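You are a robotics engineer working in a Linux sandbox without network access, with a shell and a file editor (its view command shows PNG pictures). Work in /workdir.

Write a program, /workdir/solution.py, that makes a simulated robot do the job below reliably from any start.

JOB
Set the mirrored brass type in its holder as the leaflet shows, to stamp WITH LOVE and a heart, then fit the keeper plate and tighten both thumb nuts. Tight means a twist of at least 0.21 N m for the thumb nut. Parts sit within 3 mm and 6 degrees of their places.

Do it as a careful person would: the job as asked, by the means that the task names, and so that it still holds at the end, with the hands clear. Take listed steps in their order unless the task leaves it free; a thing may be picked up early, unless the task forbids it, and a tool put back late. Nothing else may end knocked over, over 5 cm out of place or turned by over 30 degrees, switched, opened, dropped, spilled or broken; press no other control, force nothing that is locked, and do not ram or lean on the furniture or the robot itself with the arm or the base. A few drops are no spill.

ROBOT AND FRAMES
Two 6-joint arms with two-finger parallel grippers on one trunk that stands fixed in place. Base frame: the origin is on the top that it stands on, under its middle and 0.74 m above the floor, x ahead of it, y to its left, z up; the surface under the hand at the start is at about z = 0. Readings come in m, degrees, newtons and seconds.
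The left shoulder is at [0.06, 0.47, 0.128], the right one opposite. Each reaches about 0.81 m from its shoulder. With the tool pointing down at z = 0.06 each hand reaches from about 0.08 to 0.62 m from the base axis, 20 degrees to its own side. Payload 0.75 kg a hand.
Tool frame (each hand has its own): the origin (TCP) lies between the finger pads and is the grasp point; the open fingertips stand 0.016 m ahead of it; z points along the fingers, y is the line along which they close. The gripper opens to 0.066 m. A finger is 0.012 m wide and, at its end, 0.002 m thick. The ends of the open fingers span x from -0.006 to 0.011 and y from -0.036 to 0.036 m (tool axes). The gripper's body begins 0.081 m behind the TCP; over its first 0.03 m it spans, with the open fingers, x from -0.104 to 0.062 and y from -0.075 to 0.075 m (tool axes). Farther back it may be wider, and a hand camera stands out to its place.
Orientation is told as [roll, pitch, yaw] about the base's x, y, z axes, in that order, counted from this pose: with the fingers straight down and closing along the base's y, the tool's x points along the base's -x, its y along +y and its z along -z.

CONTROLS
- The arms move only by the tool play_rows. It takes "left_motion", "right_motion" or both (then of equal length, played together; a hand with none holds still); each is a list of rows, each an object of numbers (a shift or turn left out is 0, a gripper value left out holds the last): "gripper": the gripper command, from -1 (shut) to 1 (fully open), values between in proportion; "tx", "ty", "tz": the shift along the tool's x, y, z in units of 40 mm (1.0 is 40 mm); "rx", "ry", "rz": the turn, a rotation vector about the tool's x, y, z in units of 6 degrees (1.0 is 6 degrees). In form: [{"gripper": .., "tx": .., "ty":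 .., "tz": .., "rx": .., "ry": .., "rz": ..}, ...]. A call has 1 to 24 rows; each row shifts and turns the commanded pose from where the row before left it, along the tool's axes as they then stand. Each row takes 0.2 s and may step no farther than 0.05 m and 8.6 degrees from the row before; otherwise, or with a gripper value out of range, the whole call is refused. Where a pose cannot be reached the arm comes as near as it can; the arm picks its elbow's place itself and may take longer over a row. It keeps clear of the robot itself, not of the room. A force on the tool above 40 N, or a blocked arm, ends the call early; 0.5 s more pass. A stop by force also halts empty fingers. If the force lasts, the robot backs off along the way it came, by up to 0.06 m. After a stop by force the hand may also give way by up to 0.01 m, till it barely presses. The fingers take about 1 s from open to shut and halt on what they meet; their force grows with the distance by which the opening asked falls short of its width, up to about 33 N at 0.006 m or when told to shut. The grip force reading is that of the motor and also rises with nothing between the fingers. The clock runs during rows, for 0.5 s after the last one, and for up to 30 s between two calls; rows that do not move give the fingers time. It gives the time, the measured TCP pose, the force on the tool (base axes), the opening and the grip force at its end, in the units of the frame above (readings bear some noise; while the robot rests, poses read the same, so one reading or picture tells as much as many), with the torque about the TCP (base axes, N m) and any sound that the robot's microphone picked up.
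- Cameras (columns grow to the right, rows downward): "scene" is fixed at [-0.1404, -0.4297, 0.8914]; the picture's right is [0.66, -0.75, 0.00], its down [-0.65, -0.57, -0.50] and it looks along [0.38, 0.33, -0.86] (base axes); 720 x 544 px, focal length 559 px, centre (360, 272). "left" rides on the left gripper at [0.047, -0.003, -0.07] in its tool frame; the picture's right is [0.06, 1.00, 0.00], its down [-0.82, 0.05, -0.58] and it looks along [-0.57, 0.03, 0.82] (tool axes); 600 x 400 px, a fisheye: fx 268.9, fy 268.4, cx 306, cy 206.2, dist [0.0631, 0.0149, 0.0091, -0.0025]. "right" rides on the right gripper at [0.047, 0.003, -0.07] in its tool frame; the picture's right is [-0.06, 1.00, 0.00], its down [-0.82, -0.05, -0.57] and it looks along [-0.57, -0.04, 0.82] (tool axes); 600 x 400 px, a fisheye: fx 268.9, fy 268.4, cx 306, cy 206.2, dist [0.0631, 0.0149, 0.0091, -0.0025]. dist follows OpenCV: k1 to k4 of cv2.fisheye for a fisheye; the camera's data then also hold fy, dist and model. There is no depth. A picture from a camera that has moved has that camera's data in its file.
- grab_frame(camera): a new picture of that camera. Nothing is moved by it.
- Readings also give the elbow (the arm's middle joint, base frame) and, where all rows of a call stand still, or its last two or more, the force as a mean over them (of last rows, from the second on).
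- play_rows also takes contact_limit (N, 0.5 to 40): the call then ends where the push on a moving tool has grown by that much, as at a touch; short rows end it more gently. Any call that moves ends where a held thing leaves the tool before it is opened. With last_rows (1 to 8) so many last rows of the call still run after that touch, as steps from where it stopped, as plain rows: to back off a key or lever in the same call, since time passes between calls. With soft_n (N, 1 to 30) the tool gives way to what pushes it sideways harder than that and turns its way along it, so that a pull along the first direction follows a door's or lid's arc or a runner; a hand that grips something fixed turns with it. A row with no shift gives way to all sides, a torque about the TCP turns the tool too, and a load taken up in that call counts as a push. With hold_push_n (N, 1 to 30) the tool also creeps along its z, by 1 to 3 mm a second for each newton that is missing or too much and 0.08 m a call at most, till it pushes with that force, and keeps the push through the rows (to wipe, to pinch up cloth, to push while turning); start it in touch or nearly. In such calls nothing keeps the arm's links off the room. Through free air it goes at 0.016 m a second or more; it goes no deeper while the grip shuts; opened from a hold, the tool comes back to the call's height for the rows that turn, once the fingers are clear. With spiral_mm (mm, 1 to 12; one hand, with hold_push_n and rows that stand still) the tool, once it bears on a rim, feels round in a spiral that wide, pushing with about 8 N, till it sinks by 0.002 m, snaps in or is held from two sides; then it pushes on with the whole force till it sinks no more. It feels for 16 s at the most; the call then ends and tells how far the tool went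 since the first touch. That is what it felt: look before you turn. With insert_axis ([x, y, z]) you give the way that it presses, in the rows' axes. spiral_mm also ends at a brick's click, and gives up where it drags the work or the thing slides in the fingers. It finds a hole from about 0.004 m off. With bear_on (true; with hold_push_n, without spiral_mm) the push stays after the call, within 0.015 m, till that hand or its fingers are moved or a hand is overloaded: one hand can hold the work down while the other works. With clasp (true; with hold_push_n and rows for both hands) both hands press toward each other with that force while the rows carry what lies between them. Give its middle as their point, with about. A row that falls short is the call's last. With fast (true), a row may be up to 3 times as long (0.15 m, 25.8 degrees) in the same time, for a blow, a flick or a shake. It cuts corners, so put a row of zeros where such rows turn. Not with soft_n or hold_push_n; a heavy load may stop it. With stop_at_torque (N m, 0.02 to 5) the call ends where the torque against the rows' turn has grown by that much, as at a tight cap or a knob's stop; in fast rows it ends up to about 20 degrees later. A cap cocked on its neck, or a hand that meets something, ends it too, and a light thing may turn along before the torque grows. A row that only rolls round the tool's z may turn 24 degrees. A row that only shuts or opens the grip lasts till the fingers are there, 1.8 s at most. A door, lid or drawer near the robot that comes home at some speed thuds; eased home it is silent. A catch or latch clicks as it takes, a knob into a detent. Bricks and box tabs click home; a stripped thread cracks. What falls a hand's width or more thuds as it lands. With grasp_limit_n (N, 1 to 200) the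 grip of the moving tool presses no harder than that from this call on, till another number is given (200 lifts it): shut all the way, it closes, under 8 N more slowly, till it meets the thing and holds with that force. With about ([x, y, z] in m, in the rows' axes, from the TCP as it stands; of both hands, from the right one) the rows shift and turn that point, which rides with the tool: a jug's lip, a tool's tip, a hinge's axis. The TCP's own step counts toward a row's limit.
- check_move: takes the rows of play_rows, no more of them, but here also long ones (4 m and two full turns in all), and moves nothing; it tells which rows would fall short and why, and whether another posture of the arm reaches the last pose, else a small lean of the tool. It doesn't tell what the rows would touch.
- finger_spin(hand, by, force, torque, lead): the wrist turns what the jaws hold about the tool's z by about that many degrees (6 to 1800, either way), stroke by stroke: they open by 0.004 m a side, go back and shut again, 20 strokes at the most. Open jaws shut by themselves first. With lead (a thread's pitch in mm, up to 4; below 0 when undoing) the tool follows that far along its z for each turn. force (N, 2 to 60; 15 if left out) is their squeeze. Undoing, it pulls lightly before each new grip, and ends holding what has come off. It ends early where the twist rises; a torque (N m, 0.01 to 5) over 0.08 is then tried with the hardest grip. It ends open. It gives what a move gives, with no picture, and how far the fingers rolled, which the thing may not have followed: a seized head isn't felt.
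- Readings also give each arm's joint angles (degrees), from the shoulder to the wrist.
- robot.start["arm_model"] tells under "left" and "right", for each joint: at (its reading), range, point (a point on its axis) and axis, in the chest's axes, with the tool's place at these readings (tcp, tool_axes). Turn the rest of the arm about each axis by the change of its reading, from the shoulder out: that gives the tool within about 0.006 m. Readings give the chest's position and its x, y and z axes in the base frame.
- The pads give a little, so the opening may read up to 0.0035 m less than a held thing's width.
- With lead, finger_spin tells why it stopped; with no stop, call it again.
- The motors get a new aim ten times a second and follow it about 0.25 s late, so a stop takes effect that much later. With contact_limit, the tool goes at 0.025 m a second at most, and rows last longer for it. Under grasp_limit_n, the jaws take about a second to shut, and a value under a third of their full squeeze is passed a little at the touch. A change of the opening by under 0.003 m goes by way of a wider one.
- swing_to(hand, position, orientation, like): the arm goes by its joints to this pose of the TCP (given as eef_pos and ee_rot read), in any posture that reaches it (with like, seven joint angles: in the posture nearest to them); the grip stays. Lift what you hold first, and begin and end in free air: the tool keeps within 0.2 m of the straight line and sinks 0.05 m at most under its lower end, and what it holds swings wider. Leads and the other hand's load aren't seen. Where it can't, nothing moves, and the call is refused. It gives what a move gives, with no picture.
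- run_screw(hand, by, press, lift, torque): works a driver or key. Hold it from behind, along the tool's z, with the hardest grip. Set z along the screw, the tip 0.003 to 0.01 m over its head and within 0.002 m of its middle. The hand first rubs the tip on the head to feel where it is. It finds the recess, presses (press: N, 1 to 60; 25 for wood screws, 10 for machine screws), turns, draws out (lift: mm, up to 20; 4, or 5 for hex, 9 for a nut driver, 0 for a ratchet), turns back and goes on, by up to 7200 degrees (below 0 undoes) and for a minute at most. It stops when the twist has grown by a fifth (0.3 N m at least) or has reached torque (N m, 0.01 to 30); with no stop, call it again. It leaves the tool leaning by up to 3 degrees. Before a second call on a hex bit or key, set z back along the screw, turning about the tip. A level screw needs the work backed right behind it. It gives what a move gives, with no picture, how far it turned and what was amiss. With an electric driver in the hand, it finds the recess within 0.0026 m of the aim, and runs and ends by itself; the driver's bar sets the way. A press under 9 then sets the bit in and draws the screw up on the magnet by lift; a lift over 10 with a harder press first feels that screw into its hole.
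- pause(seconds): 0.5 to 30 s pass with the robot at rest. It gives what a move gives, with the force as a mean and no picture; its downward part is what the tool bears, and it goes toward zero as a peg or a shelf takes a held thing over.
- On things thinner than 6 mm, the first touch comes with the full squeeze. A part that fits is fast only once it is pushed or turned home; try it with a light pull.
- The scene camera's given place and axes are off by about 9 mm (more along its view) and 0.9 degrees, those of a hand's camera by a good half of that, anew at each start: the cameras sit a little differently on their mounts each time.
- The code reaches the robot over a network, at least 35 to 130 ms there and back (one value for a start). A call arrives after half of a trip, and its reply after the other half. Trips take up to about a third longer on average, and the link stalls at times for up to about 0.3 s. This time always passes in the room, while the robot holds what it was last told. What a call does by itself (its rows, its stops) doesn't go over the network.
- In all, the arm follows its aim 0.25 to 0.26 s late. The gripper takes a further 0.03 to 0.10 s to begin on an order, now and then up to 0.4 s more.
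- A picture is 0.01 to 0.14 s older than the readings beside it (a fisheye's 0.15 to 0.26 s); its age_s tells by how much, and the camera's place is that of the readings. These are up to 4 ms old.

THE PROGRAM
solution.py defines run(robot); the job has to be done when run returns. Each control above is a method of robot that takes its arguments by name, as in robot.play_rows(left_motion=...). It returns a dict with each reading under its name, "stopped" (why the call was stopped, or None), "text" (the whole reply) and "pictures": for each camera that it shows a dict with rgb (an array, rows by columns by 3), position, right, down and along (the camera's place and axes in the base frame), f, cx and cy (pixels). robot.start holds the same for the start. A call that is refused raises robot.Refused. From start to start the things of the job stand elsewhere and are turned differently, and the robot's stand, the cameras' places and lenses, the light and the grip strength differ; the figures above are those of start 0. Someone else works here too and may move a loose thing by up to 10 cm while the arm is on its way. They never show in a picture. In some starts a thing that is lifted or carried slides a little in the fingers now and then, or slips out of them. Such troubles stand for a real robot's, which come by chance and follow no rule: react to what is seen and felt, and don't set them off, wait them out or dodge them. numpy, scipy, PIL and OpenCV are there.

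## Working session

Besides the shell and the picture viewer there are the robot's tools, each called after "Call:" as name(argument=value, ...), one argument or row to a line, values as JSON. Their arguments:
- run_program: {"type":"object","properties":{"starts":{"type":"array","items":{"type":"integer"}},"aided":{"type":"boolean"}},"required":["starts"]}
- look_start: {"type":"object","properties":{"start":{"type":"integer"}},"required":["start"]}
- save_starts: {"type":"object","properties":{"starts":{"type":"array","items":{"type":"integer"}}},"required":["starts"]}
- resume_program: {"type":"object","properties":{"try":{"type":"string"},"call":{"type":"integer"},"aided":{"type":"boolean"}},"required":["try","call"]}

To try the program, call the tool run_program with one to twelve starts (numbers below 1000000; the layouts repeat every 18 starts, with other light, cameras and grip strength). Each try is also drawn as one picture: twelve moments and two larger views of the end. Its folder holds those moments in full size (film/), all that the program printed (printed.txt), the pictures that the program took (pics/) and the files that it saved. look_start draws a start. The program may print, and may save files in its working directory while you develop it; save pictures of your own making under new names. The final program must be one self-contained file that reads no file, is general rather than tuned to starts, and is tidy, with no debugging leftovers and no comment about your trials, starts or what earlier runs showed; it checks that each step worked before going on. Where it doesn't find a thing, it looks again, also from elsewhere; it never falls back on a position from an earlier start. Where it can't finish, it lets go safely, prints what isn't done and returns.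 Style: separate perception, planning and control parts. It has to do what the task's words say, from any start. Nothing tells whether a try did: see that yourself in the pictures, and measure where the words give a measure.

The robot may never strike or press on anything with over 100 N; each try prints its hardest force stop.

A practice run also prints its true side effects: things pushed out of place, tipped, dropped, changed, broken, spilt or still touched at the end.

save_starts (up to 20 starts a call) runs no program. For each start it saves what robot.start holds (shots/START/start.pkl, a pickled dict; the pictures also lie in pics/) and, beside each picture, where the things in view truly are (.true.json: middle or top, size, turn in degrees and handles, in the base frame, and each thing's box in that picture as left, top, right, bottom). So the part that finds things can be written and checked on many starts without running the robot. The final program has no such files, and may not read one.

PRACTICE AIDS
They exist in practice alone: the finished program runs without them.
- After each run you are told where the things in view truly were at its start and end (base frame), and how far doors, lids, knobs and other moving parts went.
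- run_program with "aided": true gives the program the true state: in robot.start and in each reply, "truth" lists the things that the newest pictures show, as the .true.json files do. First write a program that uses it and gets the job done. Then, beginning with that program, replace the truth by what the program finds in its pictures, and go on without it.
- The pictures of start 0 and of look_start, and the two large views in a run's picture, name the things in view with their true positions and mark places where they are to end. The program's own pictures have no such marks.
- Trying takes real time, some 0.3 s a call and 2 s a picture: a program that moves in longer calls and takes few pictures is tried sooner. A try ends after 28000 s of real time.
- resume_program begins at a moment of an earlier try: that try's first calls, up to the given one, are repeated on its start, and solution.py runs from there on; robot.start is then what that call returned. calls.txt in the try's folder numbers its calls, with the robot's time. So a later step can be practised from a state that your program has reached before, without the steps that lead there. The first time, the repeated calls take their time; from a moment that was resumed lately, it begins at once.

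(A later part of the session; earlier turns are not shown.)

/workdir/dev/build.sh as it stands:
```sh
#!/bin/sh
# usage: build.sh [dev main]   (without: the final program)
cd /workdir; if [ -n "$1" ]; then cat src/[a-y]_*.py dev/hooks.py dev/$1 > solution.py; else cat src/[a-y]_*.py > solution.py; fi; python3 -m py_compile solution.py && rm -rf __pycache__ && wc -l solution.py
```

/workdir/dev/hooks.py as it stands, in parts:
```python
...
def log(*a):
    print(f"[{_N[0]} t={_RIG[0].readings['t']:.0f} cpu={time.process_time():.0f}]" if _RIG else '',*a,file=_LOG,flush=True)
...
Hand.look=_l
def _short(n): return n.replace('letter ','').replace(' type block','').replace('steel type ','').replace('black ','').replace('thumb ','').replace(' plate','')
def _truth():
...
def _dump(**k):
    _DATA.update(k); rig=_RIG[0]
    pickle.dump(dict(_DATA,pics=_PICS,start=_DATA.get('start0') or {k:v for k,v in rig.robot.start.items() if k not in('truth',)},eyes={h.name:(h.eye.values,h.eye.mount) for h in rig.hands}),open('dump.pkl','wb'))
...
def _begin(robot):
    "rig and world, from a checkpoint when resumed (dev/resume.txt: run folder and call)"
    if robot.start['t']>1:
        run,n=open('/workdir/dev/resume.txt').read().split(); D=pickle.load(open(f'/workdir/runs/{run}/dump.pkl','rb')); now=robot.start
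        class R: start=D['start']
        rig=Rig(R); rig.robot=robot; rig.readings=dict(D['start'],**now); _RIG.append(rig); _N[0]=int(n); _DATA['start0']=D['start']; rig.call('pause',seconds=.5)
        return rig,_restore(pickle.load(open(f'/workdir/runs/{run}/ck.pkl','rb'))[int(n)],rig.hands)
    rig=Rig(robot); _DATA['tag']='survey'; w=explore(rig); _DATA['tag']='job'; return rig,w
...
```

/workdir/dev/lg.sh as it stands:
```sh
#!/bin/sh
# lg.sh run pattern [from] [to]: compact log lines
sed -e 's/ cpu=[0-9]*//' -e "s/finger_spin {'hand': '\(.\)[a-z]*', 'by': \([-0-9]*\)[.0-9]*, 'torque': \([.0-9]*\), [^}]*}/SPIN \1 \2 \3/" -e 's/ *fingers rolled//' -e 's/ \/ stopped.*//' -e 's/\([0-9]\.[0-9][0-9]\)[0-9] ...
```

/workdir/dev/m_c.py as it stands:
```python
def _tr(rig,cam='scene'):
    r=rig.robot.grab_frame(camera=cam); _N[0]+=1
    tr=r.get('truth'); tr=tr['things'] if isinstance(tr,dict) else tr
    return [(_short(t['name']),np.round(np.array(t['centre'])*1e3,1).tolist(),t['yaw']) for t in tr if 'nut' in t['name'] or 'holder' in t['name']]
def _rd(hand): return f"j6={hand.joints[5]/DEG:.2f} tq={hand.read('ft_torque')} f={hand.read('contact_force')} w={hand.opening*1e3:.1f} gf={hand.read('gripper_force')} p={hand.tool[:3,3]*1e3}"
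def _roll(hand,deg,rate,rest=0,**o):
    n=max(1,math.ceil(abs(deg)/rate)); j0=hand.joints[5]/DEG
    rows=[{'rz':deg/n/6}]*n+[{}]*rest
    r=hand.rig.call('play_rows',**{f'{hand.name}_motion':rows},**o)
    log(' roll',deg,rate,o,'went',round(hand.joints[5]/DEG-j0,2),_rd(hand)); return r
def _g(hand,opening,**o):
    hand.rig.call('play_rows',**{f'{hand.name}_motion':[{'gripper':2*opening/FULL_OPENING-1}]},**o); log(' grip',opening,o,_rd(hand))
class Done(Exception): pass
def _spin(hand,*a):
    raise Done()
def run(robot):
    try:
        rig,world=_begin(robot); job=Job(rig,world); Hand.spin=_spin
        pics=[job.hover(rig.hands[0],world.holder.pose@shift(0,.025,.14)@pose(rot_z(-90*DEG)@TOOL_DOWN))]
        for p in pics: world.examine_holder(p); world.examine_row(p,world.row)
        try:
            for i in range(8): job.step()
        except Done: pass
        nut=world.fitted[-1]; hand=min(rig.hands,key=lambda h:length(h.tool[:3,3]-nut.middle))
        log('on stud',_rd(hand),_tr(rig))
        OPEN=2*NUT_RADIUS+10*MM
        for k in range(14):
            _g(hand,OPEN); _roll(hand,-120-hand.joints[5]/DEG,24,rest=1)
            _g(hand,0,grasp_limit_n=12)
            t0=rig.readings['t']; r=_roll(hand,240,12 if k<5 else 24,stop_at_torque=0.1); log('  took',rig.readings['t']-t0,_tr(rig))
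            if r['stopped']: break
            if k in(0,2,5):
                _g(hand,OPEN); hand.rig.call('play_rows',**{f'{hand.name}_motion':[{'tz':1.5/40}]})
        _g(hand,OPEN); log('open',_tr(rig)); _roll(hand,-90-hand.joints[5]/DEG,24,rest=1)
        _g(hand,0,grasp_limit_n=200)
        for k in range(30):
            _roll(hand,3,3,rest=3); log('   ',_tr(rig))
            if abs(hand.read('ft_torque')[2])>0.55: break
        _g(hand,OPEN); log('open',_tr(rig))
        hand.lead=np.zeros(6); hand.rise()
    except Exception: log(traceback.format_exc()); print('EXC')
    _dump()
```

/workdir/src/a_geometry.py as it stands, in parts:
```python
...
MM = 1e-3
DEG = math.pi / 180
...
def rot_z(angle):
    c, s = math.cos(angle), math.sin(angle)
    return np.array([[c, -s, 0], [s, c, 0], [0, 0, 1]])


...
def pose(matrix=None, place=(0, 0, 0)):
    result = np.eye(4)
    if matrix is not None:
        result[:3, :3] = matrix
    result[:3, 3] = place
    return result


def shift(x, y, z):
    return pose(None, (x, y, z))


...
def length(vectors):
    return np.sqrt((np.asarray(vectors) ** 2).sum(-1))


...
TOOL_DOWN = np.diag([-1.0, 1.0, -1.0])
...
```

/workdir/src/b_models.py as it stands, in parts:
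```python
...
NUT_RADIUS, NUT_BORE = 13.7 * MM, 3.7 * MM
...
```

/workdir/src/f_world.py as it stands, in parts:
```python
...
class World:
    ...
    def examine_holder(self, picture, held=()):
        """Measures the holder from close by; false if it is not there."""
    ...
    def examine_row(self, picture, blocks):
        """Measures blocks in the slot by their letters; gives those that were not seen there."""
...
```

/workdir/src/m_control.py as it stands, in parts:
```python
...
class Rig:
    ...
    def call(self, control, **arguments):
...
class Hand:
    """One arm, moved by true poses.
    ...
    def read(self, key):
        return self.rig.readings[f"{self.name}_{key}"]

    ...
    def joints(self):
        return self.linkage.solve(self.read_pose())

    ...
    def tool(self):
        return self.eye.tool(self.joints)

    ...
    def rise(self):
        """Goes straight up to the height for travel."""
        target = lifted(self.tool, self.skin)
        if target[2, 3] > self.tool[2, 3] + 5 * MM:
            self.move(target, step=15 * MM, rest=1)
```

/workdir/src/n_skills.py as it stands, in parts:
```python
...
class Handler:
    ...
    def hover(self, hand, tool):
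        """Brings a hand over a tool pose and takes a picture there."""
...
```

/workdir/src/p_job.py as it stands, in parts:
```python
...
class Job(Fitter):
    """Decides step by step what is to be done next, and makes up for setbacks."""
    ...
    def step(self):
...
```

```bash
cd /workdir; W=330 dev/lg.sh 019_start8 '.' | awk 'f||/on stud/{f=1;print}' | sed -e "s/('nut', \[431[^)]*)//" -e 's/steel type //' | cut -c1-260
```

```text
[281 t=421] on stud j6=-13.45 tq=[-0.07, -0.23, -0.09] f=[-2.0, 0.1, 1.2] w=24.9 gf=33.1 p=[254.84 -55.68 59.37] [('holder', [252.0, 60.0, 27.0], -90.0), , ('nut', [252.0, -52.0, 47.0], -33.0)]
[282 t=422] grip 0.03 {} j6=-13.46 tq=[0.0, -0.01, 0.02] f=[-0.2, -1.6, 1.1] w=37.1 gf=0.0 p=[254.45 -55.59 59.16]
[283 t=424] roll -106.54 24 {} went -106.32 j6=-119.78 tq=[0.05, -0.03, -0.03] f=[-2.4, -2.3, 0.1] w=37.1 gf=0.0 p=[254.58 -56.3 58.12]
[284 t=426] grip 0 {'grasp_limit_n': 12} j6=-120.08 tq=[-0.07, 0.0, -0.01] f=[0.5, -0.7, 2.3] w=27.2 gf=9.5 p=[254.57 -55.6 58. ]
[285 t=434] roll 240 12 {'stop_at_torque': 0.1} went 239.68 j6=119.60 tq=[-0.03, -0.03, 0.02] f=[0.2, -0.7, 2.8] w=26.8 gf=9.9 p=[254.16 -55.57 57.49]
[286 t=434] took 7.89 [('holder', [252.0, 60.0, 27.0], -90.0), , ('nut', [252.0, -52.0, 47.0], 92.0)]
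[287 t=435] grip 0.03 {} j6=119.62 tq=[-0.04, 0.0, 0.01] f=[0.8, -1.2, 1.2] w=37.7 gf=0.1 p=[254.06 -55.37 57.39]
[289 t=436] grip 0.03 {} j6=119.67 tq=[-0.02, -0.01, -0.03] f=[-1.0, -0.7, 0.0] w=37.7 gf=0.0 p=[254.16 -55.06 57.19]
[290 t=439] roll -239.66 24 {} went -238.97 j6=-119.30 tq=[-0.05, 0.01, -0.04] f=[-0.6, -1.7, 0.7] w=37.7 gf=0.1 p=[254.77 -55.59 56.43]
[291 t=440] grip 0 {'grasp_limit_n': 12} j6=-119.72 tq=[-0.03, 0.04, -0.02] f=[-0.6, -1.2, 2.6] w=27.4 gf=10.4 p=[254.85 -55.51 56.3 ]
[292 t=448] roll 240 12 {'stop_at_torque': 0.1} went 239.27 j6=119.55 tq=[0.1, -0.1, 0.05] f=[0.4, -0.9, -0.1] w=27.4 gf=9.5 p=[254.24 -55.88 55.49]
[293 t=448] took 7.10 [('holder', [252.0, 60.0, 27.0], -90.0), , ('nut', [252.0, -52.0, 46.0], -147.0)]
[294 t=449] grip 0.03 {} j6=119.85 tq=[-0.04, 0.02, 0.02] f=[0.5, 1.2, 0.9] w=37.4 gf=0.1 p=[254.44 -55.48 55.49]
[295 t=451] roll -239.85 24 {} went -239.39 j6=-119.54 tq=[-0.08, 0.0, -0.03] f=[-0.2, 0.1, 0.4] w=37.4 gf=0.0 p=[254.56 -56.41 55.32]
[296 t=453] grip 0 {'grasp_limit_n': 12} j6=-119.68 tq=[-0.11, 0.02, 0.0] f=[0.3, 0.7, 1.7] w=26.0 gf=9.9 p=[254.35 -55.5 55.4 ]
[297 t=460] roll 240 12 {'stop_at_torque': 0.1} went 239.47 j6=119.80 tq=[0.07, -0.05, 0.09] f=[0.3, -1.3, 0.2] w=25.6 gf=9.8 p=[254.26 -56.18 54.92]
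[298 t=460] took 7.0 [('holder', [252.0, 60.0, 27.0], -90.0), , ('nut', [252.0, -52.0, 45.0], -29.0)]
[299 t=461] grip 0.03 {} j6=119.96 tq=[0.06, 0.0, 0.0] f=[-0.2, -1.8, -0.2] w=37.6 gf=0.0 p=[254.06 -56.38 54.92]
[301 t=462] grip 0.03 {} j6=119.97 tq=[-0.05, 0.02, -0.02] f=[0.3, 0.3, 0.9] w=37.6 gf=0.0 p=[253.96 -56.38 54.92]
[302 t=465] roll -239.97 24 {} went -239.57 j6=-119.60 tq=[0.03, -0.02, -0.02] f=[0.0, -1.8, 0.6] w=37.6 gf=0.0 p=[254.52 -55.12 54.67]
[303 t=467] grip 0 {'grasp_limit_n': 12} j6=-119.67 tq=[-0.02, 0.04, 0.01] f=[1.1, -1.2, 3.4] w=26.8 gf=9.9 p=[255.03 -55.61 54.2 ]
[304 t=474] roll 240 12 {'stop_at_torque': 0.1} went 239.07 j6=119.39 tq=[0.02, -0.05, 0.08] f=[0.8, 2.5, 0.5] w=25.4 gf=9.0 p=[253.34 -54.67 53.48]
[305 t=474] took 7.0 [('holder', [252.0, 60.0, 27.0], -90.0), , ('nut', [252.0, -52.0, 45.0], 104.0)]
[306 t=475] grip 0.03 {} j6=120.10 tq=[-0.07, 0.0, 0.05] f=[0.6, 1.2, 0.0] w=37.2 gf=0.1 p=[253.33 -54.56 53.38]
[307 t=478] roll -240.10 24 {} went -239.28 j6=-119.17 tq=[-0.02, 0.05, -0.05] f=[-0.2, 0.6, 0.0] w=37.2 gf=0.0 p=[253.96 -55.6 53.43]
[308 t=479] grip 0 {'grasp_limit_n': 12} j6=-119.55 tq=[0.06, -0.04, -0.03] f=[-1.1, -0.7, -0.2] w=27.0 gf=10.2 p=[253.47 -55.6 53.43]
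[309 t=486] roll 240 12 {'stop_at_torque': 0.1} went 239.08 j6=119.53 tq=[0.1, -0.06, 0.06] f=[-0.3, -1.9, 1.6] w=25.4 gf=9.8 p=[255.16 -57.51 52.96]
[310 t=486] took 7.0 [('holder', [252.0, 60.0, 27.0], -90.0), , ('nut', [252.0, -52.0, 44.0], -121.0)]
[311 t=487] grip 0.03 {} j6=119.95 tq=[-0.05, 0.06, 0.01] f=[0.9, 0.4, 0.1] w=37.4 gf=0.1 p=[254.96 -56.27 52.95]
[312 t=490] roll -239.95 24 {} went -239.11 j6=-119.16 tq=[-0.01, -0.01, -0.01] f=[-0.6, -1.6, 0.1] w=37.4 gf=0.0 p=[254.47 -56.91 52.36]
[313 t=492] grip 0 {'grasp_limit_n': 12} j6=-119.57 tq=[0.07, -0.03, -0.01] f=[-0.2, -0.8, 0.5] w=27.1 gf=9.8 p=[254.14 -55.51 52.61]
[314 t=496] roll 240 24 {'stop_at_torque': 0.1} went 239.25 j6=119.68 tq=[-0.02, 0.02, 0.11] f=[0.9, 1.3, -0.5] w=25.2 gf=9.8 p=[254.05 -55.69 52.51]
[315 t=496] took 4.60 [('holder', [252.0, 60.0, 27.0], -90.0), , ('nut', [252.0, -52.0, 44.0], 14.0)]
[316 t=497] grip 0.03 {} j6=119.98 tq=[0.04, -0.03, -0.02] f=[-0.4, -1.0, -0.7] w=37.5 gf=0.1 p=[253.66 -56.29 52.53]
[318 t=499] grip 0.03 {} j6=119.99 tq=[-0.01, -0.01, -0.03] f=[-0.2, -0.7, 0.7] w=37.5 gf=0.1 p=[253.84 -55.88 52.41]
[319 t=501] roll -239.98 24 {} went -239.55 j6=-119.56 tq=[0.03, -0.04, -0.04] f=[-0.1, -0.9, 0.6] w=37.5 gf=0.0 p=[254.23 -55.62 52.1 ]
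[320 t=503] grip 0 {'grasp_limit_n': 12} j6=-119.82 tq=[0.09, -0.04, 0.01] f=[0.4, -1.2, 0.4] w=27.2 gf=9.3 p=[254.54 -55.52 52.11]
[321 t=506] roll 240 24 {'stop_at_torque': 0.1} went 239.63 j6=119.81 tq=[0.01, -0.01, 0.1] f=[0.0, 0.1, 2.3] w=25.5 gf=10.1 p=[253.85 -55.77 51.93]
[322 t=506] took 3.10 [('holder', [252.0, 60.0, 27.0], -90.0), , ('nut', [252.0, -52.0, 43.0], 149.0)]
[323 t=507] grip 0.03 {} j6=120.01 tq=[0.02, 0.0, -0.01] f=[-0.4, -0.9, 0.0] w=37.5 gf=0.0 p=[253.85 -55.77 51.93]
[324 t=510] roll -240.01 24 {} went -239.41 j6=-119.40 tq=[-0.01, 0.02, 0.0] f=[-1.5, -1.6, 0.4] w=37.5 gf=0.1 p=[253.95 -55.72 51.82]
[325 t=512] grip 0 {'grasp_limit_n': 12} j6=-119.83 tq=[0.01, 0.0, -0.02] f=[0.0, -1.0, 1.6] w=27.3 gf=9.3 p=[253.93 -55.62 51.8 ]
[326 t=516] roll 240 24 {'stop_at_torque': 0.1} went 239.45 j6=119.61 tq=[-0.03, -0.04, 0.09] f=[0.5, 0.5, 0.1] w=25.6 gf=9.4 p=[253.53 -55.28 51.6 ]
[327 t=516] took 3.89 [('holder', [252.0, 60.0, 27.0], -90.0), , ('nut', [252.0, -52.0, 42.0], -76.0)]
[328 t=516] grip 0.03 {} j6=119.74 tq=[0.0, 0.0, 0.02] f=[0.3, -0.1, 1.8] w=37.6 gf=0.1 p=[251.95 -55.59 51.49]
[329 t=519] roll -239.73 24 {} went -238.94 j6=-119.20 tq=[-0.03, 0.03, 0.01] f=[0.4, 1.6, 0.2] w=37.7 gf=0.1 p=[255.02 -55.92 51.62]
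[330 t=521] grip 0 {'grasp_limit_n': 12} j6=-119.47 tq=[-0.01, -0.01, 0.01] f=[0.8, 0.2, -0.1] w=26.8 gf=9.4 p=[254.04 -55.61 51.71]
[331 t=525] roll 240 24 {'stop_at_torque': 0.1} went 239.25 j6=119.78 tq=[0.09, -0.08, 0.04] f=[0.4, -1.3, 2.4] w=25.4 gf=10.0 p=[254.24 -56.48 51.43]
[332 t=525] took 4.20 [('holder', [252.0, 60.0, 27.0], -90.0), , ('nut', [252.0, -52.0, 42.0], 59.0)]
[333 t=526] grip 0.03 {} j6=120.34 tq=[0.0, -0.01, 0.05] f=[-1.1, -1.8, -0.4] w=37.5 gf=0.1 p=[252.86 -56.58 51.63]
[334 t=529] roll -240.33 24 {} went -239.88 j6=-119.54 tq=[0.04, -0.04, -0.05] f=[-1.5, -1.3, 0.6] w=37.5 gf=0.0 p=[253.93 -55.72 51.6 ]
[335 t=530] grip 0 {'grasp_limit_n': 12} j6=-119.81 tq=[0.08, -0.04, -0.03] f=[0.2, -2.0, -0.1] w=27.2 gf=9.6 p=[254.33 -55.72 51.62]
[336 t=534] play_rows {'stop_at_torque': 0.1} STOP stopped in row 6 (right hand): the torque grew by the amount asked; the commanded pose is now the measured one | right joints allow a turn about the tool's z of: [180.0, -170.0]
[336 t=534] roll 240 24 {'stop_at_torque': 0.1} went 115.68 j6=-4.14 tq=[-0.01, 0.02, -0.18] f=[-0.6, 0.0, -0.4] w=25.6 gf=9.8 p=[254.51 -55.93 51.52]
[337 t=534] took 3.0 [('holder', [252.0, 60.0, 27.0], -90.0), , ('nut', [252.0, -52.0, 41.0], -44.0)]
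[338 t=534] grip 0.03 {} j6=-4.43 tq=[-0.02, 0.03, 0.0] f=[-0.1, 0.2, 0.3] w=37.5 gf=0.1 p=[255.12 -56.01 51.55]
[339 t=534] open [('holder', [252.0, 60.0, 27.0], -90.0), , ('nut', [252.0, -52.0, 41.0], -44.0)]
[340 t=536] roll -85.56 24 {} went -85.41 j6=-89.84 tq=[0.0, -0.06, -0.05] f=[-0.1, 0.6, 0.0] w=37.5 gf=0.0 p=[255.84 -55.25 51.64]
[341 t=537] grip 0 {'grasp_limit_n': 200} j6=-90.11 tq=[-0.03, 0.09, 0.02] f=[-0.2, -1.2, 0.8] w=25.2 gf=32.8 p=[254.66 -55.67 51.32]
[342 t=539] roll 3 3 {} went 2.0 j6=-88.10 tq=[-0.06, 0.14, 0.2] f=[1.3, 0.5, 1.5] w=25.2 gf=32.9 p=[254.66 -55.67 51.32]
[343 t=539] [('holder', [252.0, 60.0, 27.0], -90.0), , ('nut', [252.0, -52.0, 41.0], -46.0)]
[344 t=540] roll 3 3 {} went 3.1 j6=-85.01 tq=[0.18, -0.01, 0.25] f=[0.5, 0.0, -0.5] w=25.2 gf=33.1 p=[254.68 -55.68 51.33]
[345 t=540] [('holder', [252.0, 60.0, 27.0], -90.0), , ('nut', [252.0, -52.0, 41.0], -49.0)]
[346 t=541] roll 3 3 {} went 2.89 j6=-82.11 tq=[0.1, 0.08, 0.34] f=[0.8, 0.7, 0.0] w=25.2 gf=33.1 p=[254.59 -55.78 51.34]
[347 t=541] [('holder', [252.0, 60.0, 27.0], -90.0), , ('nut', [252.0, -52.0, 41.0], -51.0)]
[348 t=543] roll 3 3 {} went 2.38 j6=-79.73 tq=[-0.08, 0.07, 0.38] f=[1.3, -0.5, 1.3] w=25.2 gf=33.1 p=[254.61 -55.79 51.34]
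[349 t=543] [('holder', [252.0, 60.0, 27.0], -90.0), , ('nut', [252.0, -52.0, 41.0], -54.0)]
[350 t=544] roll 3 3 {} went 2.79 j6=-76.94 tq=[-0.12, 0.12, 0.37] f=[2.4, 0.9, 2.4] w=25.3 gf=33.3 p=[254.61 -55.8 51.34]
[351 t=544] [('holder', [252.0, 60.0, 27.0], -90.0), , ('nut', [252.0, -52.0, 41.0], -56.0)]
[352 t=546] roll 3 3 {} went 3.5 j6=-73.45 tq=[0.05, -0.11, 0.39] f=[0.5, -0.1, 1.4] w=25.5 gf=33.5 p=[254.85 -55.89 51.38]
[353 t=546] [('holder', [252.0, 60.0, 27.0], -90.0), , ('nut', [252.0, -52.0, 41.0], -58.0)]
[354 t=547] roll 3 3 {} went 2.83 j6=-70.62 tq=[-0.14, 0.1, 0.42] f=[1.1, 1.8, 1.9] w=25.5 gf=32.7 p=[255.14 -56.2 51.38]
[355 t=547] [('holder', [252.0, 60.0, 27.0], -90.0), , ('nut', [252.0, -52.0, 41.0], -59.0)]
[356 t=548] roll 3 3 {} went 3.04 j6=-67.58 tq=[-0.04, 0.0, 0.42] f=[1.2, 0.8, 1.3] w=25.8 gf=33.1 p=[255.65 -56.82 51.39]
[357 t=548] [('holder', [252.0, 60.0, 27.0], -90.0), , ('nut', [252.0, -52.0, 41.0], -59.0)]
[358 t=550] roll 3 3 {} went 2.98 j6=-64.60 tq=[-0.12, 0.03, 0.44] f=[0.3, -0.5, 1.8] w=26.1 gf=32.8 p=[255.95 -57.25 51.39]
[359 t=550] [('holder', [252.0, 60.0, 27.0], -90.0), , ('nut', [252.0, -52.0, 41.0], -60.0)]
[360 t=551] roll 3 3 {} went 3.11 j6=-61.49 tq=[0.03, -0.06, 0.41] f=[0.0, -1.3, 2.8] w=26.1 gf=33.5 p=[256.45 -57.87 51.3 ]
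[361 t=551] [('holder', [252.0, 60.0, 27.0], -90.0), , ('nut', [252.0, -52.0, 41.0], -60.0)]
[362 t=553] roll 3 3 {} went 3.51 j6=-57.98 tq=[0.06, -0.09, 0.16] f=[-0.2, -2.7, 0.4] w=26.1 gf=32.5 p=[256.47 -58.19 51.31]
[363 t=553] [('holder', [252.0, 60.0, 27.0], -90.0), , ('nut', [252.0, -52.0, 41.0], -62.0)]
[364 t=554] roll 3 3 {} went 2.65 j6=-55.33 tq=[0.18, -0.21, 0.18] f=[-0.9, -3.9, 0.5] w=26.1 gf=32.9 p=[256.36 -58.3 51.3 ]
[365 t=554] [('holder', [252.0, 60.0, 27.0], -90.0), , ('nut', [252.0, -52.0, 41.0], -65.0)]
[366 t=556] roll 3 3 {} went 3.45 j6=-51.88 tq=[0.14, -0.21, 0.17] f=[0.4, -3.2, 0.3] w=26.1 gf=33.1 p=[256.28 -58.32 51.31]
[367 t=556] [('holder', [252.0, 60.0, 27.0], -90.0), , ('nut', [252.0, -52.0, 41.0], -69.0)]
[368 t=557] roll 3 3 {} went 2.83 j6=-49.05 tq=[-0.02, 0.03, 0.17] f=[-0.1, -2.6, 1.8] w=26.1 gf=33.3 p=[256.09 -58.33 51.22]
[369 t=557] [('holder', [252.0, 60.0, 27.0], -90.0), , ('nut', [252.0, -52.0, 41.0], -72.0)]
[370 t=558] roll 3 3 {} went 3.11 j6=-45.94 tq=[-0.02, 0.07, 0.18] f=[1.1, -2.9, 1.6] w=26.1 gf=32.8 p=[255.99 -58.44 51.22]
[371 t=558] [('holder', [252.0, 60.0, 27.0], -90.0), , ('nut', [252.0, -52.0, 41.0], -75.0)]
[372 t=560] roll 3 3 {} went 3.17 j6=-42.77 tq=[-0.07, 0.02, 0.16] f=[-0.2, -1.7, 2.5] w=26.1 gf=33.1 p=[255.69 -58.36 51.4 ]
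[373 t=560] [('holder', [252.0, 60.0, 27.0], -90.0), , ('nut', [252.0, -52.0, 41.0], -78.0)]
[374 t=562] roll 3 3 {} went 2.8 j6=-39.97 tq=[-0.03, 0.13, 0.2] f=[-0.8, -3.3, 1.0] w=26.1 gf=33.6 p=[255.59 -58.37 51.4 ]
[375 t=562] [('holder', [252.0, 61.0, 27.0], -90.0), , ('nut', [252.0, -51.0, 41.0], -81.0)]
[376 t=563] roll 3 3 {} went 3.13 j6=-36.84 tq=[-0.05, 0.0, 0.17] f=[0.3, -2.0, 2.1] w=26.1 gf=33.1 p=[255.4 -58.37 51.42]
[377 t=563] [('holder', [252.0, 61.0, 27.0], -90.0), , ('nut', [252.0, -51.0, 41.0], -84.0)]
[378 t=564] roll 3 3 {} went 3.09 j6=-33.75 tq=[-0.02, 0.05, 0.13] f=[-0.3, -2.7, 1.0] w=26.1 gf=32.8 p=[255.3 -58.39 51.42]
[379 t=564] [('holder', [252.0, 61.0, 27.0], -90.0), , ('nut', [252.0, -51.0, 41.0], -87.0)]
[380 t=566] roll 3 3 {} went 2.38 j6=-31.37 tq=[-0.01, 0.02, 0.44] f=[0.3, -2.0, 2.8] w=26.1 gf=33.4 p=[255.2 -58.5 51.41]
[381 t=566] [('holder', [252.0, 61.0, 27.0], -90.0), , ('nut', [252.0, -51.0, 41.0], -88.0)]
[382 t=567] roll 3 3 {} went 3.02 j6=-28.36 tq=[0.05, 0.0, 0.48] f=[-1.0, -3.9, 0.2] w=25.4 gf=33.0 p=[254.72 -59.21 51.35]
[383 t=567] [('holder', [252.0, 61.0, 27.0], -90.0), , ('nut', [252.0, -51.0, 41.0], -89.0)]
[384 t=569] roll 3 3 {} went 2.17 j6=-26.19 tq=[-0.12, -0.05, 0.76] f=[-0.5, -4.2, 1.6] w=25.4 gf=32.8 p=[254.64 -59.51 51.37]
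[385 t=569] [('holder', [252.0, 61.0, 27.0], -90.0), , ('nut', [252.0, -51.0, 41.0], -89.0)]
[386 t=570] grip 0.03 {} j6=-24.78 tq=[-0.05, -0.01, 0.08] f=[-1.5, -1.8, -0.3] w=38.0 gf=0.1 p=[253.27 -57.15 51.72]
[387 t=570] open [('holder', [252.0, 61.0, 27.0], -90.0), , ('nut', [252.0, -51.0, 41.0], -89.0)]
```

```bash
cd /workdir
python3 - <<'E'
s=open('/workdir/dev/m_c.py').read()
s=s[:s.index('class Done')]
s=s.replace("""return [(_short(t['name']),np.round(np.array(t['centre'])*1e3,1).tolist(),t['yaw']) for t in tr if 'nut' in t['name'] or 'holder' in t['name']]""",
"""return ' '.join(f"{_short(t['name'])[-6:]}{np.round(np.array(t['centre'])*1e3).astype(int).tolist()}{t['yaw']:.0f}" for t in tr if ('nut' in t['name'] and t['centre'][2]>.035) or 'holder' in t['name'] or 'keeper' in t['name'])""")
s=s.replace("""log(' roll',deg,rate,o,'went',round(hand.joints[5]/DEG-j0,2),_rd(hand)); return r""","""log(' roll',round(deg),'went',round(hand.joints[5]/DEG-j0,1),_rd(hand),[k for k in r if not k.startswith(('left_','right_','chest')) and k not in('t','text','stopped','pictures','truth')] or ''); return r""")
s=s.replace("""tq={hand.read('ft_torque')} f={hand.read('contact_force')} w={hand.opening*1e3:.1f} gf={hand.read('gripper_force')} p={hand.tool[:3,3]*1e3}""","""tq={hand.read('ft_torque')[2]} w={hand.opening*1e3:.1f} p={np.round(hand.tool[:3,3]*1e3,1)}""")
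s+='''
class Done(Exception): pass
def _spin(hand,*a):
    raise Done()
OPEN=2*NUT_RADIUS+10*MM
def _to(hand,limit,step=2,n=25):
    for k in range(n):
        _roll(hand,step,3,rest=3)
        if k%3==2: log('      ',_tr(hand.rig))
        if hand.read('ft_torque')[2]*np.sign(step)>=limit: break
    log('  reached',limit,_tr(hand.rig))
def _one(job):
    rig,world=job.rig,job.world
    try:
        for i in range(8): job.step()
    except Done: pass
    nut=world.fitted[-1]; hand=min(rig.hands,key=lambda h:length(h.tool[:3,3]-nut.middle))
    log('on stud',_rd(hand),_tr(rig)); back=-150-hand.joints[5]/DEG
    for k in range(14):
        _g(hand,OPEN); _roll(hand,back,24); back=-225
        if k in(1,3,5,7): rig.call('play_rows',**{f'{hand.name}_motion':[{'tz':1./40}]})
        _g(hand,0,grasp_limit_n=12)
        r=_roll(hand,225,24,stop_at_torque=0.1); log('  ',_tr(rig))
        if r['stopped']: break
    _g(hand,0,grasp_limit_n=200); world.tight.append(nut)
    return hand
def run(robot):
    try:
        rig,world=_begin(robot); job=Job(rig,world); Hand.spin=_spin
        pics=[job.hover(rig.hands[0],world.holder.pose@shift(0,.025,.14)@pose(rot_z(-90*DEG)@TOOL_DOWN))]
        for p in pics: world.examine_holder(p); world.examine_row(p,world.row)
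        for i in range(2):
            hand=_one(job)
            _to(hand,.32); _to(hand,.6,-2,9); _to(hand,.32)
            if i: _to(hand,.7,2,30); _to(hand,.7,-2,9)
            _g(hand,OPEN); log('open',_tr(rig))
            hand.lead=np.zeros(6); hand.rise()
    except Exception: log(traceback.format_exc()); print('EXC')
    _dump()
'''
open('/workdir/dev/m_c.py','w').write(s)
E
dev/build.sh m_c.py
```

```text
2355 solution.py
```

Call:
resume_program(
  try="014_start8",
  call=235,
  aided=true,
)

```text
start 8: the program ran to its end; ended at 762 s after 292 calls; force stops 0; side effects: none; picture: runs/020_start8/film.png
truly, at the start (base frame, m): steel type holder middle [0.252, 0.06, 0.027], turned -90.0 degrees; letter w type block middle [0.419, 0.278, 0.025], turned 28.0 degrees; letter i type block middle [0.419, -0.246, 0.025], turned 57.0 degrees; letter t type block middle [0.284, -0.134, 0.025], turned -26.0 degrees; letter h type block middle [0.25, -0.228, 0.025], turned 98.0 degrees; blank type block middle [0.144, 0.14, 0.013], turned 158.0 degrees; letter l type block middle [0.396, 0.081, 0.025], turned -132.0 degrees; letter o type block middle [0.432, 0.093, 0.025], turned -162.0 degrees; letter v type block middle [0.345, -0.248, 0.025], turned 144.0 degrees; letter e type block middle [0.151, 0.023, 0.017], turned 32.0 degrees; heart type block middle [0.377, 0.288, 0.025], turned -98.0 degrees; black keeper plate middle [0.34, 0.06, 0.023], turned -90.0 degrees; thumb nut middle [0.431, 0.03, 0.015], turned -44.0 degrees; thumb nut middle [0.445, -0.116, 0.012], turned -63.0 degrees; letter n type block middle [0.295, 0.26, 0.025], turned -90.0 degrees; letter s type block middle [0.35, 0.26, 0.025], turned -90.0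 degrees
truly, at the end (base frame, m): steel type holder middle [0.252, 0.057, 0.027], turned -90.0 degrees; letter w type block middle [0.252, -0.006, 0.039], turned -90.0 degrees; letter i type block middle [0.252, 0.008, 0.039], turned 90.0 degrees; letter t type block middle [0.252, 0.022, 0.039], turned -90.0 degrees; letter h type block middle [0.252, 0.036, 0.039], turned 90.0 degrees; blank type block middle [0.252, 0.05, 0.035], turned 90.0 degrees; letter l type block middle [0.252, 0.064, 0.039], turned -90.0 degrees; letter o type block middle [0.252, 0.078, 0.039], turned 90.0 degrees; letter v type block middle [0.252, 0.092, 0.039], turned -90.0 degrees; letter e type block middle [0.252, 0.107, 0.039], turned -90.0 degrees; heart type block middle [0.252, 0.121, 0.039], turned -90.0 degrees; black keeper plate middle [0.251, 0.059, 0.032], turned -90.0 degrees; thumb nut middle [0.252, 0.169, 0.041], turned -116.0 degrees; thumb nut middle [0.252, -0.055, 0.041], turned -89.0 degrees; letter n type block middle [0.295, 0.259, 0.025], turned -90.0 degrees; letter a type block middle [0.24, 0.289, 0.025], turned -90.0 degrees
```

```bash
cd /workdir; W=330 dev/lg.sh 020_start8 '.' | awk 'f||/on stud/{f=1;print}' | grep -v -E 'grip|roll -225|steer|approach|held|holder \[' | sed -e 's/^\[\([0-9]*\) t=[0-9]*\]/\1/' -e 's/j6=[-0-9.]* //' -e 's/ plate//' -e 's/, /,/g' | cut -c1-150
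```

```text
285 on stud tq=-0.08 w=25.1 p=[254.1 -57.2 59.6] holder[252,60,27]-90 keeper[252,61,32]-90 nut[253,-52,47]-51
287 roll -153 went -152.0 tq=-0.01 w=37.2 p=[255.8 -58.8 58. ] ["right joints allow a turn about the tool's z of"]
289 roll 225 went 224.1 tq=0.09 w=25.6 p=[252.6 -56. 57.2] ["right joints allow a turn about the tool's z of"]
290 holder[252,60,27]-90 keeper[252,61,32]-90 nut[253,-52,47]105
295 roll 225 went 224.1 tq=0.07 w=25.7 p=[255. -56.4 56.5] ["right joints allow a turn about the tool's z of"]
296 holder[252,60,27]-90 keeper[252,60,33]-90 nut[253,-52,46]-119
300 roll 225 went 223.9 tq=0.05 w=25.4 p=[255.1 -56.4 55.6] ["right joints allow a turn about the tool's z of"]
301 holder[252,60,27]-90 keeper[252,60,33]-90 nut[253,-52,46]15
306 roll 225 went 224.5 tq=0.06 w=25.7 p=[254.4 -56.5 54.9] ["right joints allow a turn about the tool's z of"]
307 holder[252,59,27]-90 keeper[252,60,33]-90 nut[253,-53,45]150
311 roll 225 went 224.8 tq=0.05 w=25.2 p=[255.3 -57. 54.4] ["right joints allow a turn about the tool's z of"]
312 holder[252,59,27]-90 keeper[252,60,32]-90 nut[252,-53,44]-75
317 roll 225 went 224.4 tq=0.01 w=25.6 p=[254.7 -56.9 53.7] ["right joints allow a turn about the tool's z of"]
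318 holder[252,59,27]-90 keeper[252,60,32]-90 nut[252,-53,44]60
322 roll 225 went 224.5 tq=0.06 w=25.4 p=[254.4 -57.3 53. ] ["right joints allow a turn about the tool's z of"]
323 holder[252,59,27]-90 keeper[252,60,33]-90 nut[252,-53,43]-165
328 roll 225 went 224.0 tq=0.03 w=25.4 p=[254.2 -57.2 52.6] ["right joints allow a turn about the tool's z of"]
329 holder[252,59,27]-90 keeper[252,60,33]-90 nut[252,-53,43]-30
333 roll 225 went 224.6 tq=0.08 w=25.6 p=[254.9 -57.6 51.6] ["right joints allow a turn about the tool's z of"]
334 holder[252,59,27]-90 keeper[252,59,33]-90 nut[252,-53,42]105
338 play_rows {'stop_at_torque': 0.1} STOP stopped in row 10 (right hand): the torque grew by the amount asked; the commanded pose is now the measured
338 roll 225 went 172.0 tq=-0.08 w=25.7 p=[253.9 -58.1 51.6] ["right joints allow a turn about the tool's z of",'stopped in row 10 (right hand)']
339 holder[252,59,27]-90 keeper[251,60,32]-90 nut[252,-53,41]-67
341 roll 2 went 1.5 tq=0.25 w=25.0 p=[254.1 -57.9 51.5] ["right joints allow a turn about the tool's z of"]
342 roll 2 went 1.3 tq=0.3 w=25.0 p=[254. -58. 51.5] ["right joints allow a turn about the tool's z of"]
343 roll 2 went 2.3 tq=0.3 w=25.1 p=[253.9 -58. 51.5] ["right joints allow a turn about the tool's z of"]
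344 holder[252,59,27]-90 keeper[251,60,32]-90 nut[252,-53,41]-70
345 roll 2 went 1.8 tq=0.37 w=25.2 p=[254. -57.9 51.5] ["right joints allow a turn about the tool's z of"]
346 reached 0.32 holder[252,59,27]-90 keeper[251,60,32]-90 nut[252,-53,41]-71
347 roll -2 went -0.8 tq=-0.06 w=25.1 p=[254. -57.8 51.5] ["right joints allow a turn about the tool's z of"]
348 roll -2 went -1.7 tq=-0.15 w=25.0 p=[254.3 -57.6 51.4] ["right joints allow a turn about the tool's z of"]
349 roll -2 went -1.8 tq=-0.23 w=25.0 p=[254.2 -57.6 51.5] ["right joints allow a turn about the tool's z of"]
350 holder[252,59,27]-90 keeper[251,60,32]-90 nut[252,-53,41]-71
351 roll -2 went -1.5 tq=-0.33 w=25.0 p=[254.3 -57.5 51.4] ["right joints allow a turn about the tool's z of"]
352 roll -2 went -2.2 tq=-0.27 w=25.0 p=[254.4 -57.5 51.5] ["right joints allow a turn about the tool's z of"]
353 roll -2 went -1.7 tq=-0.24 w=25.0 p=[254.4 -57.5 51.5] ["right joints allow a turn about the tool's z of"]
354 holder[252,59,27]-90 keeper[251,60,32]-90 nut[252,-53,41]-67
355 roll -2 went -2.4 tq=-0.18 w=25.0 p=[254.4 -57.6 51.5] ["right joints allow a turn about the tool's z of"]
356 roll -2 went -1.9 tq=-0.19 w=25.0 p=[254.4 -57.6 51.5] ["right joints allow a turn about the tool's z of"]
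357 roll -2 went -2.4 tq=-0.15 w=25.0 p=[254.4 -57.6 51.5] ["right joints allow a turn about the tool's z of"]
358 holder[252,59,27]-90 keeper[251,60,32]-90 nut[252,-53,41]-60
359 reached 0.6 holder[252,59,27]-90 keeper[251,60,32]-90 nut[252,-53,41]-60
360 roll 2 went 1.0 tq=0.15 w=25.0 p=[254.3 -57.8 51.5] ["right joints allow a turn about the tool's z of"]
361 roll 2 went 2.0 tq=0.16 w=25.0 p=[254.2 -57.9 51.5] ["right joints allow a turn about the tool's z of"]
362 roll 2 went 1.9 tq=0.18 w=25.0 p=[254.2 -57.9 51.5] ["right joints allow a turn about the tool's z of"]
363 holder[252,59,27]-90 keeper[251,60,32]-90 nut[252,-53,41]-63
364 roll 2 went 1.5 tq=0.27 w=25.0 p=[254.2 -57.9 51.5] ["right joints allow a turn about the tool's z of"]
365 roll 2 went 2.3 tq=0.2 w=25.0 p=[254.1 -58. 51.5] ["right joints allow a turn about the tool's z of"]
366 roll 2 went 1.9 tq=0.28 w=25.0 p=[254. -58. 51.5] ["right joints allow a turn about the tool's z of"]
367 holder[252,59,27]-90 keeper[251,60,32]-90 nut[252,-53,41]-67
368 roll 2 went 1.8 tq=0.27 w=25.1 p=[254.1 -57.9 51.5] ["right joints allow a turn about the tool's z of"]
369 roll 2 went 2.6 tq=0.15 w=25.1 p=[254. -58. 51.5] ["right joints allow a turn about the tool's z of"]
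370 roll 2 went 1.8 tq=0.12 w=25.1 p=[253.9 -58. 51.5] ["right joints allow a turn about the tool's z of"]
371 holder[252,59,27]-90 keeper[251,60,32]-90 nut[252,-53,41]-73
372 roll 2 went 2.3 tq=0.11 w=25.1 p=[253.8 -58. 51.5] ["right joints allow a turn about the tool's z of"]
373 roll 2 went 2.0 tq=0.16 w=25.1 p=[253.8 -57.9 51.5] ["right joints allow a turn about the tool's z of"]
374 roll 2 went 1.6 tq=0.16 w=25.1 p=[253.8 -57.9 51.5] ["right joints allow a turn about the tool's z of"]
375 holder[252,59,27]-90 keeper[251,60,32]-90 nut[252,-53,41]-79
376 roll 2 went 1.9 tq=0.17 w=25.1 p=[253.8 -57.9 51.5] ["right joints allow a turn about the tool's z of"]
377 roll 2 went 2.2 tq=0.17 w=25.1 p=[253.8 -57.8 51.5] ["right joints allow a turn about the tool's z of"]
378 roll 2 went 1.9 tq=0.16 w=25.1 p=[253.8 -57.9 51.5] ["right joints allow a turn about the tool's z of"]
379 holder[252,59,27]-90 keeper[251,60,32]-90 nut[252,-53,41]-85
380 roll 2 went 1.9 tq=0.16 w=25.1 p=[253.7 -57.8 51.5] ["right joints allow a turn about the tool's z of"]
381 roll 2 went 2.1 tq=0.16 w=25.1 p=[253.7 -57.8 51.5] ["right joints allow a turn about the tool's z of"]
382 roll 2 went 0.9 tq=0.44 w=25.1 p=[253.7 -57.9 51.5] ["right joints allow a turn about the tool's z of"]
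383 holder[252,59,27]-90 keeper[251,60,32]-90 nut[252,-53,41]-89
384 reached 0.32 holder[252,59,27]-90 keeper[251,60,32]-90 nut[252,-53,41]-89
386 open holder[252,59,27]-90 keeper[251,60,32]-90 nut[252,-53,41]-89
392 pick nut left ease 1.00 open 43 lean 20 err [-0.06 0.11 -0.6 -0.05 -0.17 0.2 ]
393 width -0.6 33.5
398 put nut [180. 180. 0.] [ 1.08 -0.85 0.06 -0.27 -0.19 -0.17]
404 pick nut left ease 1.00 open 43 lean 0 err [-0.58 -0.49 -0.03 0.05 -0.01 -0. ]
405 width -2.6 32.7
412 on stud tq=0.03 w=24.8 p=[257.1 165.6 60.1] holder[252,59,27]-90 keeper[251,60,32]-90 nut[253,171,48]-86 nut[252,-53,41]-89
414 roll -155 went -154.0 tq=-0.05 w=37.2 p=[257.2 167.7 58.3] ["left joints allow a turn about the tool's z of"]
416 roll 225 went 224.0 tq=0.06 w=27.4 p=[255.4 165.5 57.4] ["left joints allow a turn about the tool's z of"]
417 holder[252,59,27]-90 keeper[251,61,32]-90 nut[252,171,47]51 nut[252,-53,41]-89
422 roll 225 went 223.7 tq=0.04 w=27.4 p=[255.5 165.9 57. ] ["left joints allow a turn about the tool's z of"]
423 holder[252,59,27]-90 keeper[251,61,32]-90 nut[252,171,46]-172 nut[252,-53,41]-89
427 roll 225 went 224.2 tq=0.06 w=25.5 p=[255.9 166.7 55.8] ["left joints allow a turn about the tool's z of"]
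428 holder[252,59,27]-90 keeper[251,61,32]-90 nut[252,171,46]-20 nut[252,-53,41]-89
433 roll 225 went 224.0 tq=0.07 w=25.5 p=[254.7 165.6 55.2] ["left joints allow a turn about the tool's z of"]
434 holder[252,59,27]-90 keeper[251,61,32]-90 nut[252,171,45]116 nut[252,-53,41]-89
438 roll 225 went 223.4 tq=0.08 w=25.5 p=[255. 166.1 54.7] ["left joints allow a turn about the tool's z of"]
439 holder[252,59,27]-90 keeper[251,61,32]-90 nut[252,171,44]-109 nut[252,-53,41]-89
444 roll 225 went 224.3 tq=0.04 w=25.4 p=[255.5 166.4 53.8] ["left joints allow a turn about the tool's z of"]
445 holder[252,60,27]-90 keeper[251,61,32]-90 nut[252,172,44]26 nut[252,-52,41]-89
449 roll 225 went 224.3 tq=0.03 w=25.5 p=[255.4 166.6 53.5] ["left joints allow a turn about the tool's z of"]
450 holder[252,60,27]-90 keeper[251,61,32]-90 nut[252,172,43]161 nut[252,-52,41]-89
455 roll 225 went 224.1 tq=0.08 w=25.4 p=[255.8 166.7 52.7] ["left joints allow a turn about the tool's z of"]
456 holder[252,60,27]-90 keeper[251,61,32]-90 nut[252,172,43]-64 nut[252,-52,41]-89
460 roll 225 went 223.9 tq=0.06 w=25.5 p=[254.9 166.1 52.3] ["left joints allow a turn about the tool's z of"]
461 holder[252,60,27]-90 keeper[251,62,32]-90 nut[252,172,42]71 nut[252,-52,41]-89
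465 play_rows {'stop_at_torque': 0.1} STOP stopped in row 10 (left hand): the torque grew by the amount asked; the commanded pose is now the measured 
465 roll 225 went 179.7 tq=-0.21 w=25.3 p=[255.7 173.5 50.8] ["left joints allow a turn about the tool's z of",'stopped in row 10 (left hand)']
466 holder[252,60,27]-90 keeper[251,62,32]-90 nut[252,172,41]-101 nut[252,-52,41]-89
468 roll 2 went 0.8 tq=0.1 w=24.4 p=[255.6 173.3 50.9] ["left joints allow a turn about the tool's z of"]
469 roll 2 went 2.3 tq=0.08 w=24.4 p=[255.9 173.3 50.8] ["left joints allow a turn about the tool's z of"]
470 roll 2 went 1.9 tq=0.14 w=24.4 p=[256.1 173.2 50.9] ["left joints allow a turn about the tool's z of"]
471 holder[252,60,27]-90 keeper[251,61,32]-90 nut[252,172,41]-105 nut[252,-52,41]-89
472 roll 2 went 2.0 tq=0.14 w=24.4 p=[256.2 173.1 51. ] ["left joints allow a turn about the tool's z of"]
473 roll 2 went 2.0 tq=0.13 w=24.4 p=[256.5 173.1 51. ] ["left joints allow a turn about the tool's z of"]
474 roll 2 went 1.9 tq=0.12 w=24.4 p=[256.7 173. 51. ] ["left joints allow a turn about the tool's z of"]
475 holder[252,59,27]-90 keeper[251,61,32]-90 nut[252,171,41]-111 nut[252,-53,41]-89
476 roll 2 went 2.2 tq=0.12 w=24.4 p=[256.9 172.9 50.9] ["left joints allow a turn about the tool's z of"]
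477 roll 2 went 1.7 tq=0.09 w=24.4 p=[257. 172.8 50.9] ["left joints allow a turn about the tool's z of"]
478 roll 2 went 2.0 tq=0.1 w=24.4 p=[257.5 172.9 50.9] ["left joints allow a turn about the tool's z of"]
479 holder[252,59,27]-90 keeper[251,61,32]-90 nut[252,171,41]-117 nut[252,-53,41]-89
480 roll 2 went 2.3 tq=0.17 w=24.4 p=[257.7 172.8 50.9] ["left joints allow a turn about the tool's z of"]
481 roll 2 went 1.7 tq=0.13 w=24.4 p=[257.9 172.8 51. ] ["left joints allow a turn about the tool's z of"]
482 roll 2 went 2.2 tq=0.2 w=24.4 p=[258. 172.3 51. ] ["left joints allow a turn about the tool's z of"]
483 holder[252,59,27]-90 keeper[251,61,32]-90 nut[252,171,41]-122 nut[252,-53,41]-89
484 roll 2 went 2.1 tq=0.18 w=24.4 p=[258.2 172.2 51. ] ["left joints allow a turn about the tool's z of"]
485 roll 2 went 1.9 tq=0.17 w=24.4 p=[258.4 172.1 51. ] ["left joints allow a turn about the tool's z of"]
486 roll 2 went 2.1 tq=0.17 w=24.4 p=[258.6 172.2 50.9] ["left joints allow a turn about the tool's z of"]
487 holder[252,59,27]-90 keeper[251,61,32]-90 nut[252,171,41]-128 nut[252,-53,41]-89
488 roll 2 went 2.1 tq=0.17 w=24.4 p=[258.8 172.1 50.9] ["left joints allow a turn about the tool's z of"]
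489 roll 2 went 2.1 tq=0.2 w=24.4 p=[259. 172. 50.9] ["left joints allow a turn about the tool's z of"]
490 roll 2 went 1.3 tq=0.26 w=24.4 p=[259. 172. 50.9] ["left joints allow a turn about the tool's z of"]
491 holder[252,59,27]-90 keeper[251,61,32]-90 nut[252,171,41]-133 nut[252,-53,41]-89
492 roll 2 went 1.9 tq=0.5 w=24.4 p=[259.2 172. 50.8] ["left joints allow a turn about the tool's z of"]
493 reached 0.32 holder[252,59,27]-90 keeper[251,61,32]-90 nut[252,171,41]-134 nut[252,-53,41]-89
494 roll -2 went -0.5 tq=-0.05 w=24.4 p=[259. 171.9 50.8] ["left joints allow a turn about the tool's z of"]
495 roll -2 went -1.8 tq=-0.12 w=24.3 p=[259. 172.2 50.8] ["left joints allow a turn about the tool's z of"]
496 roll -2 went -1.9 tq=-0.16 w=24.3 p=[259. 172.5 50.9] ["left joints allow a turn about the tool's z of"]
497 holder[252,59,27]-90 keeper[251,60,32]-90 nut[252,171,41]-133 nut[252,-53,41]-89
498 roll -2 went -2.0 tq=-0.12 w=24.7 p=[258.8 172.5 51. ] ["left joints allow a turn about the tool's z of"]
499 roll -2 went -2.0 tq=-0.18 w=24.7 p=[258.7 172.7 51. ] ["left joints allow a turn about the tool's z of"]
500 roll -2 went -1.9 tq=-0.31 w=24.7 p=[258.7 173. 51. ] ["left joints allow a turn about the tool's z of"]
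501 holder[252,59,27]-90 keeper[251,60,32]-90 nut[252,171,41]-130 nut[252,-53,41]-89
502 roll -2 went -2.1 tq=-0.31 w=24.2 p=[258.8 173.4 51.1] ["left joints allow a turn about the tool's z of"]
503 roll -2 went -2.3 tq=-0.1 w=24.1 p=[258.7 173.8 51.1] ["left joints allow a turn about the tool's z of"]
504 roll -2 went -1.4 tq=-0.49 w=23.9 p=[258.5 173.9 51.3] ["left joints allow a turn about the tool's z of"]
505 holder[252,58,27]-90 keeper[251,60,32]-90 nut[252,170,41]-129 nut[252,-54,41]-89
506 reached 0.6 holder[252,58,27]-90 keeper[251,60,32]-90 nut[252,170,41]-129 nut[252,-54,41]-89
507 roll 2 went 0.2 tq=0.13 w=23.9 p=[258.5 173.8 51.2] ["left joints allow a turn about the tool's z of"]
508 roll 2 went 0.9 tq=0.63 w=23.9 p=[258.6 173.7 51.2] ["left joints allow a turn about the tool's z of"]
509 reached 0.32 holder[252,58,27]-90 keeper[251,60,32]-90 nut[252,170,41]-130 nut[252,-54,41]-89
510 roll 2 went 2.4 tq=0.79 w=23.9 p=[258.9 173.7 51.2] ["left joints allow a turn about the tool's z of"]
511 reached 0.7 holder[252,58,27]-90 keeper[251,60,32]-90 nut[252,170,41]-130 nut[252,-54,41]-89
512 roll -2 went 0.0 tq=0.07 w=23.9 p=[258.9 173.6 51.2] ["left joints allow a turn about the tool's z of"]
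513 roll -2 went -1.6 tq=-0.46 w=23.9 p=[258.8 173.7 51.2] ["left joints allow a turn about the tool's z of"]
514 roll -2 went -2.5 tq=-0.12 w=23.9 p=[258.4 173.7 51.2] ["left joints allow a turn about the tool's z of"]
515 holder[252,58,27]-90 keeper[251,60,32]-90 nut[252,170,41]-128 nut[252,-54,41]-89
516 roll -2 went -2.0 tq=-0.14 w=23.9 p=[258.2 173.7 51.2] ["left joints allow a turn about the tool's z of"]
517 roll -2 went -1.8 tq=-0.17 w=23.9 p=[257.9 173.8 51.1] ["left joints allow a turn about the tool's z of"]
518 roll -2 went -2.2 tq=-0.21 w=23.9 p=[257.7 173.8 51.1] ["left joints allow a turn about the tool's z of"]
519 holder[252,58,27]-90 keeper[251,59,32]-90 nut[252,170,41]-122 nut[252,-54,41]-89
520 roll -2 went -1.9 tq=-0.13 w=23.9 p=[257.5 173.7 51.1] ["left joints allow a turn about the tool's z of"]
521 roll -2 went -1.8 tq=-0.13 w=23.9 p=[257.5 173.6 50.9] ["left joints allow a turn about the tool's z of"]
522 roll -2 went -1.8 tq=-0.25 w=23.9 p=[257.3 173.6 50.9] ["left joints allow a turn about the tool's z of"]
523 holder[252,57,27]-90 keeper[251,59,32]-90 nut[252,169,41]-116 nut[252,-55,41]-89
524 reached 0.7 holder[252,57,27]-90 keeper[251,59,32]-90 nut[252,169,41]-116 nut[252,-55,41]-89
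526 open holder[252,57,27]-90 keeper[251,59,32]-90 nut[252,169,41]-116 nut[252,-55,41]-89
```

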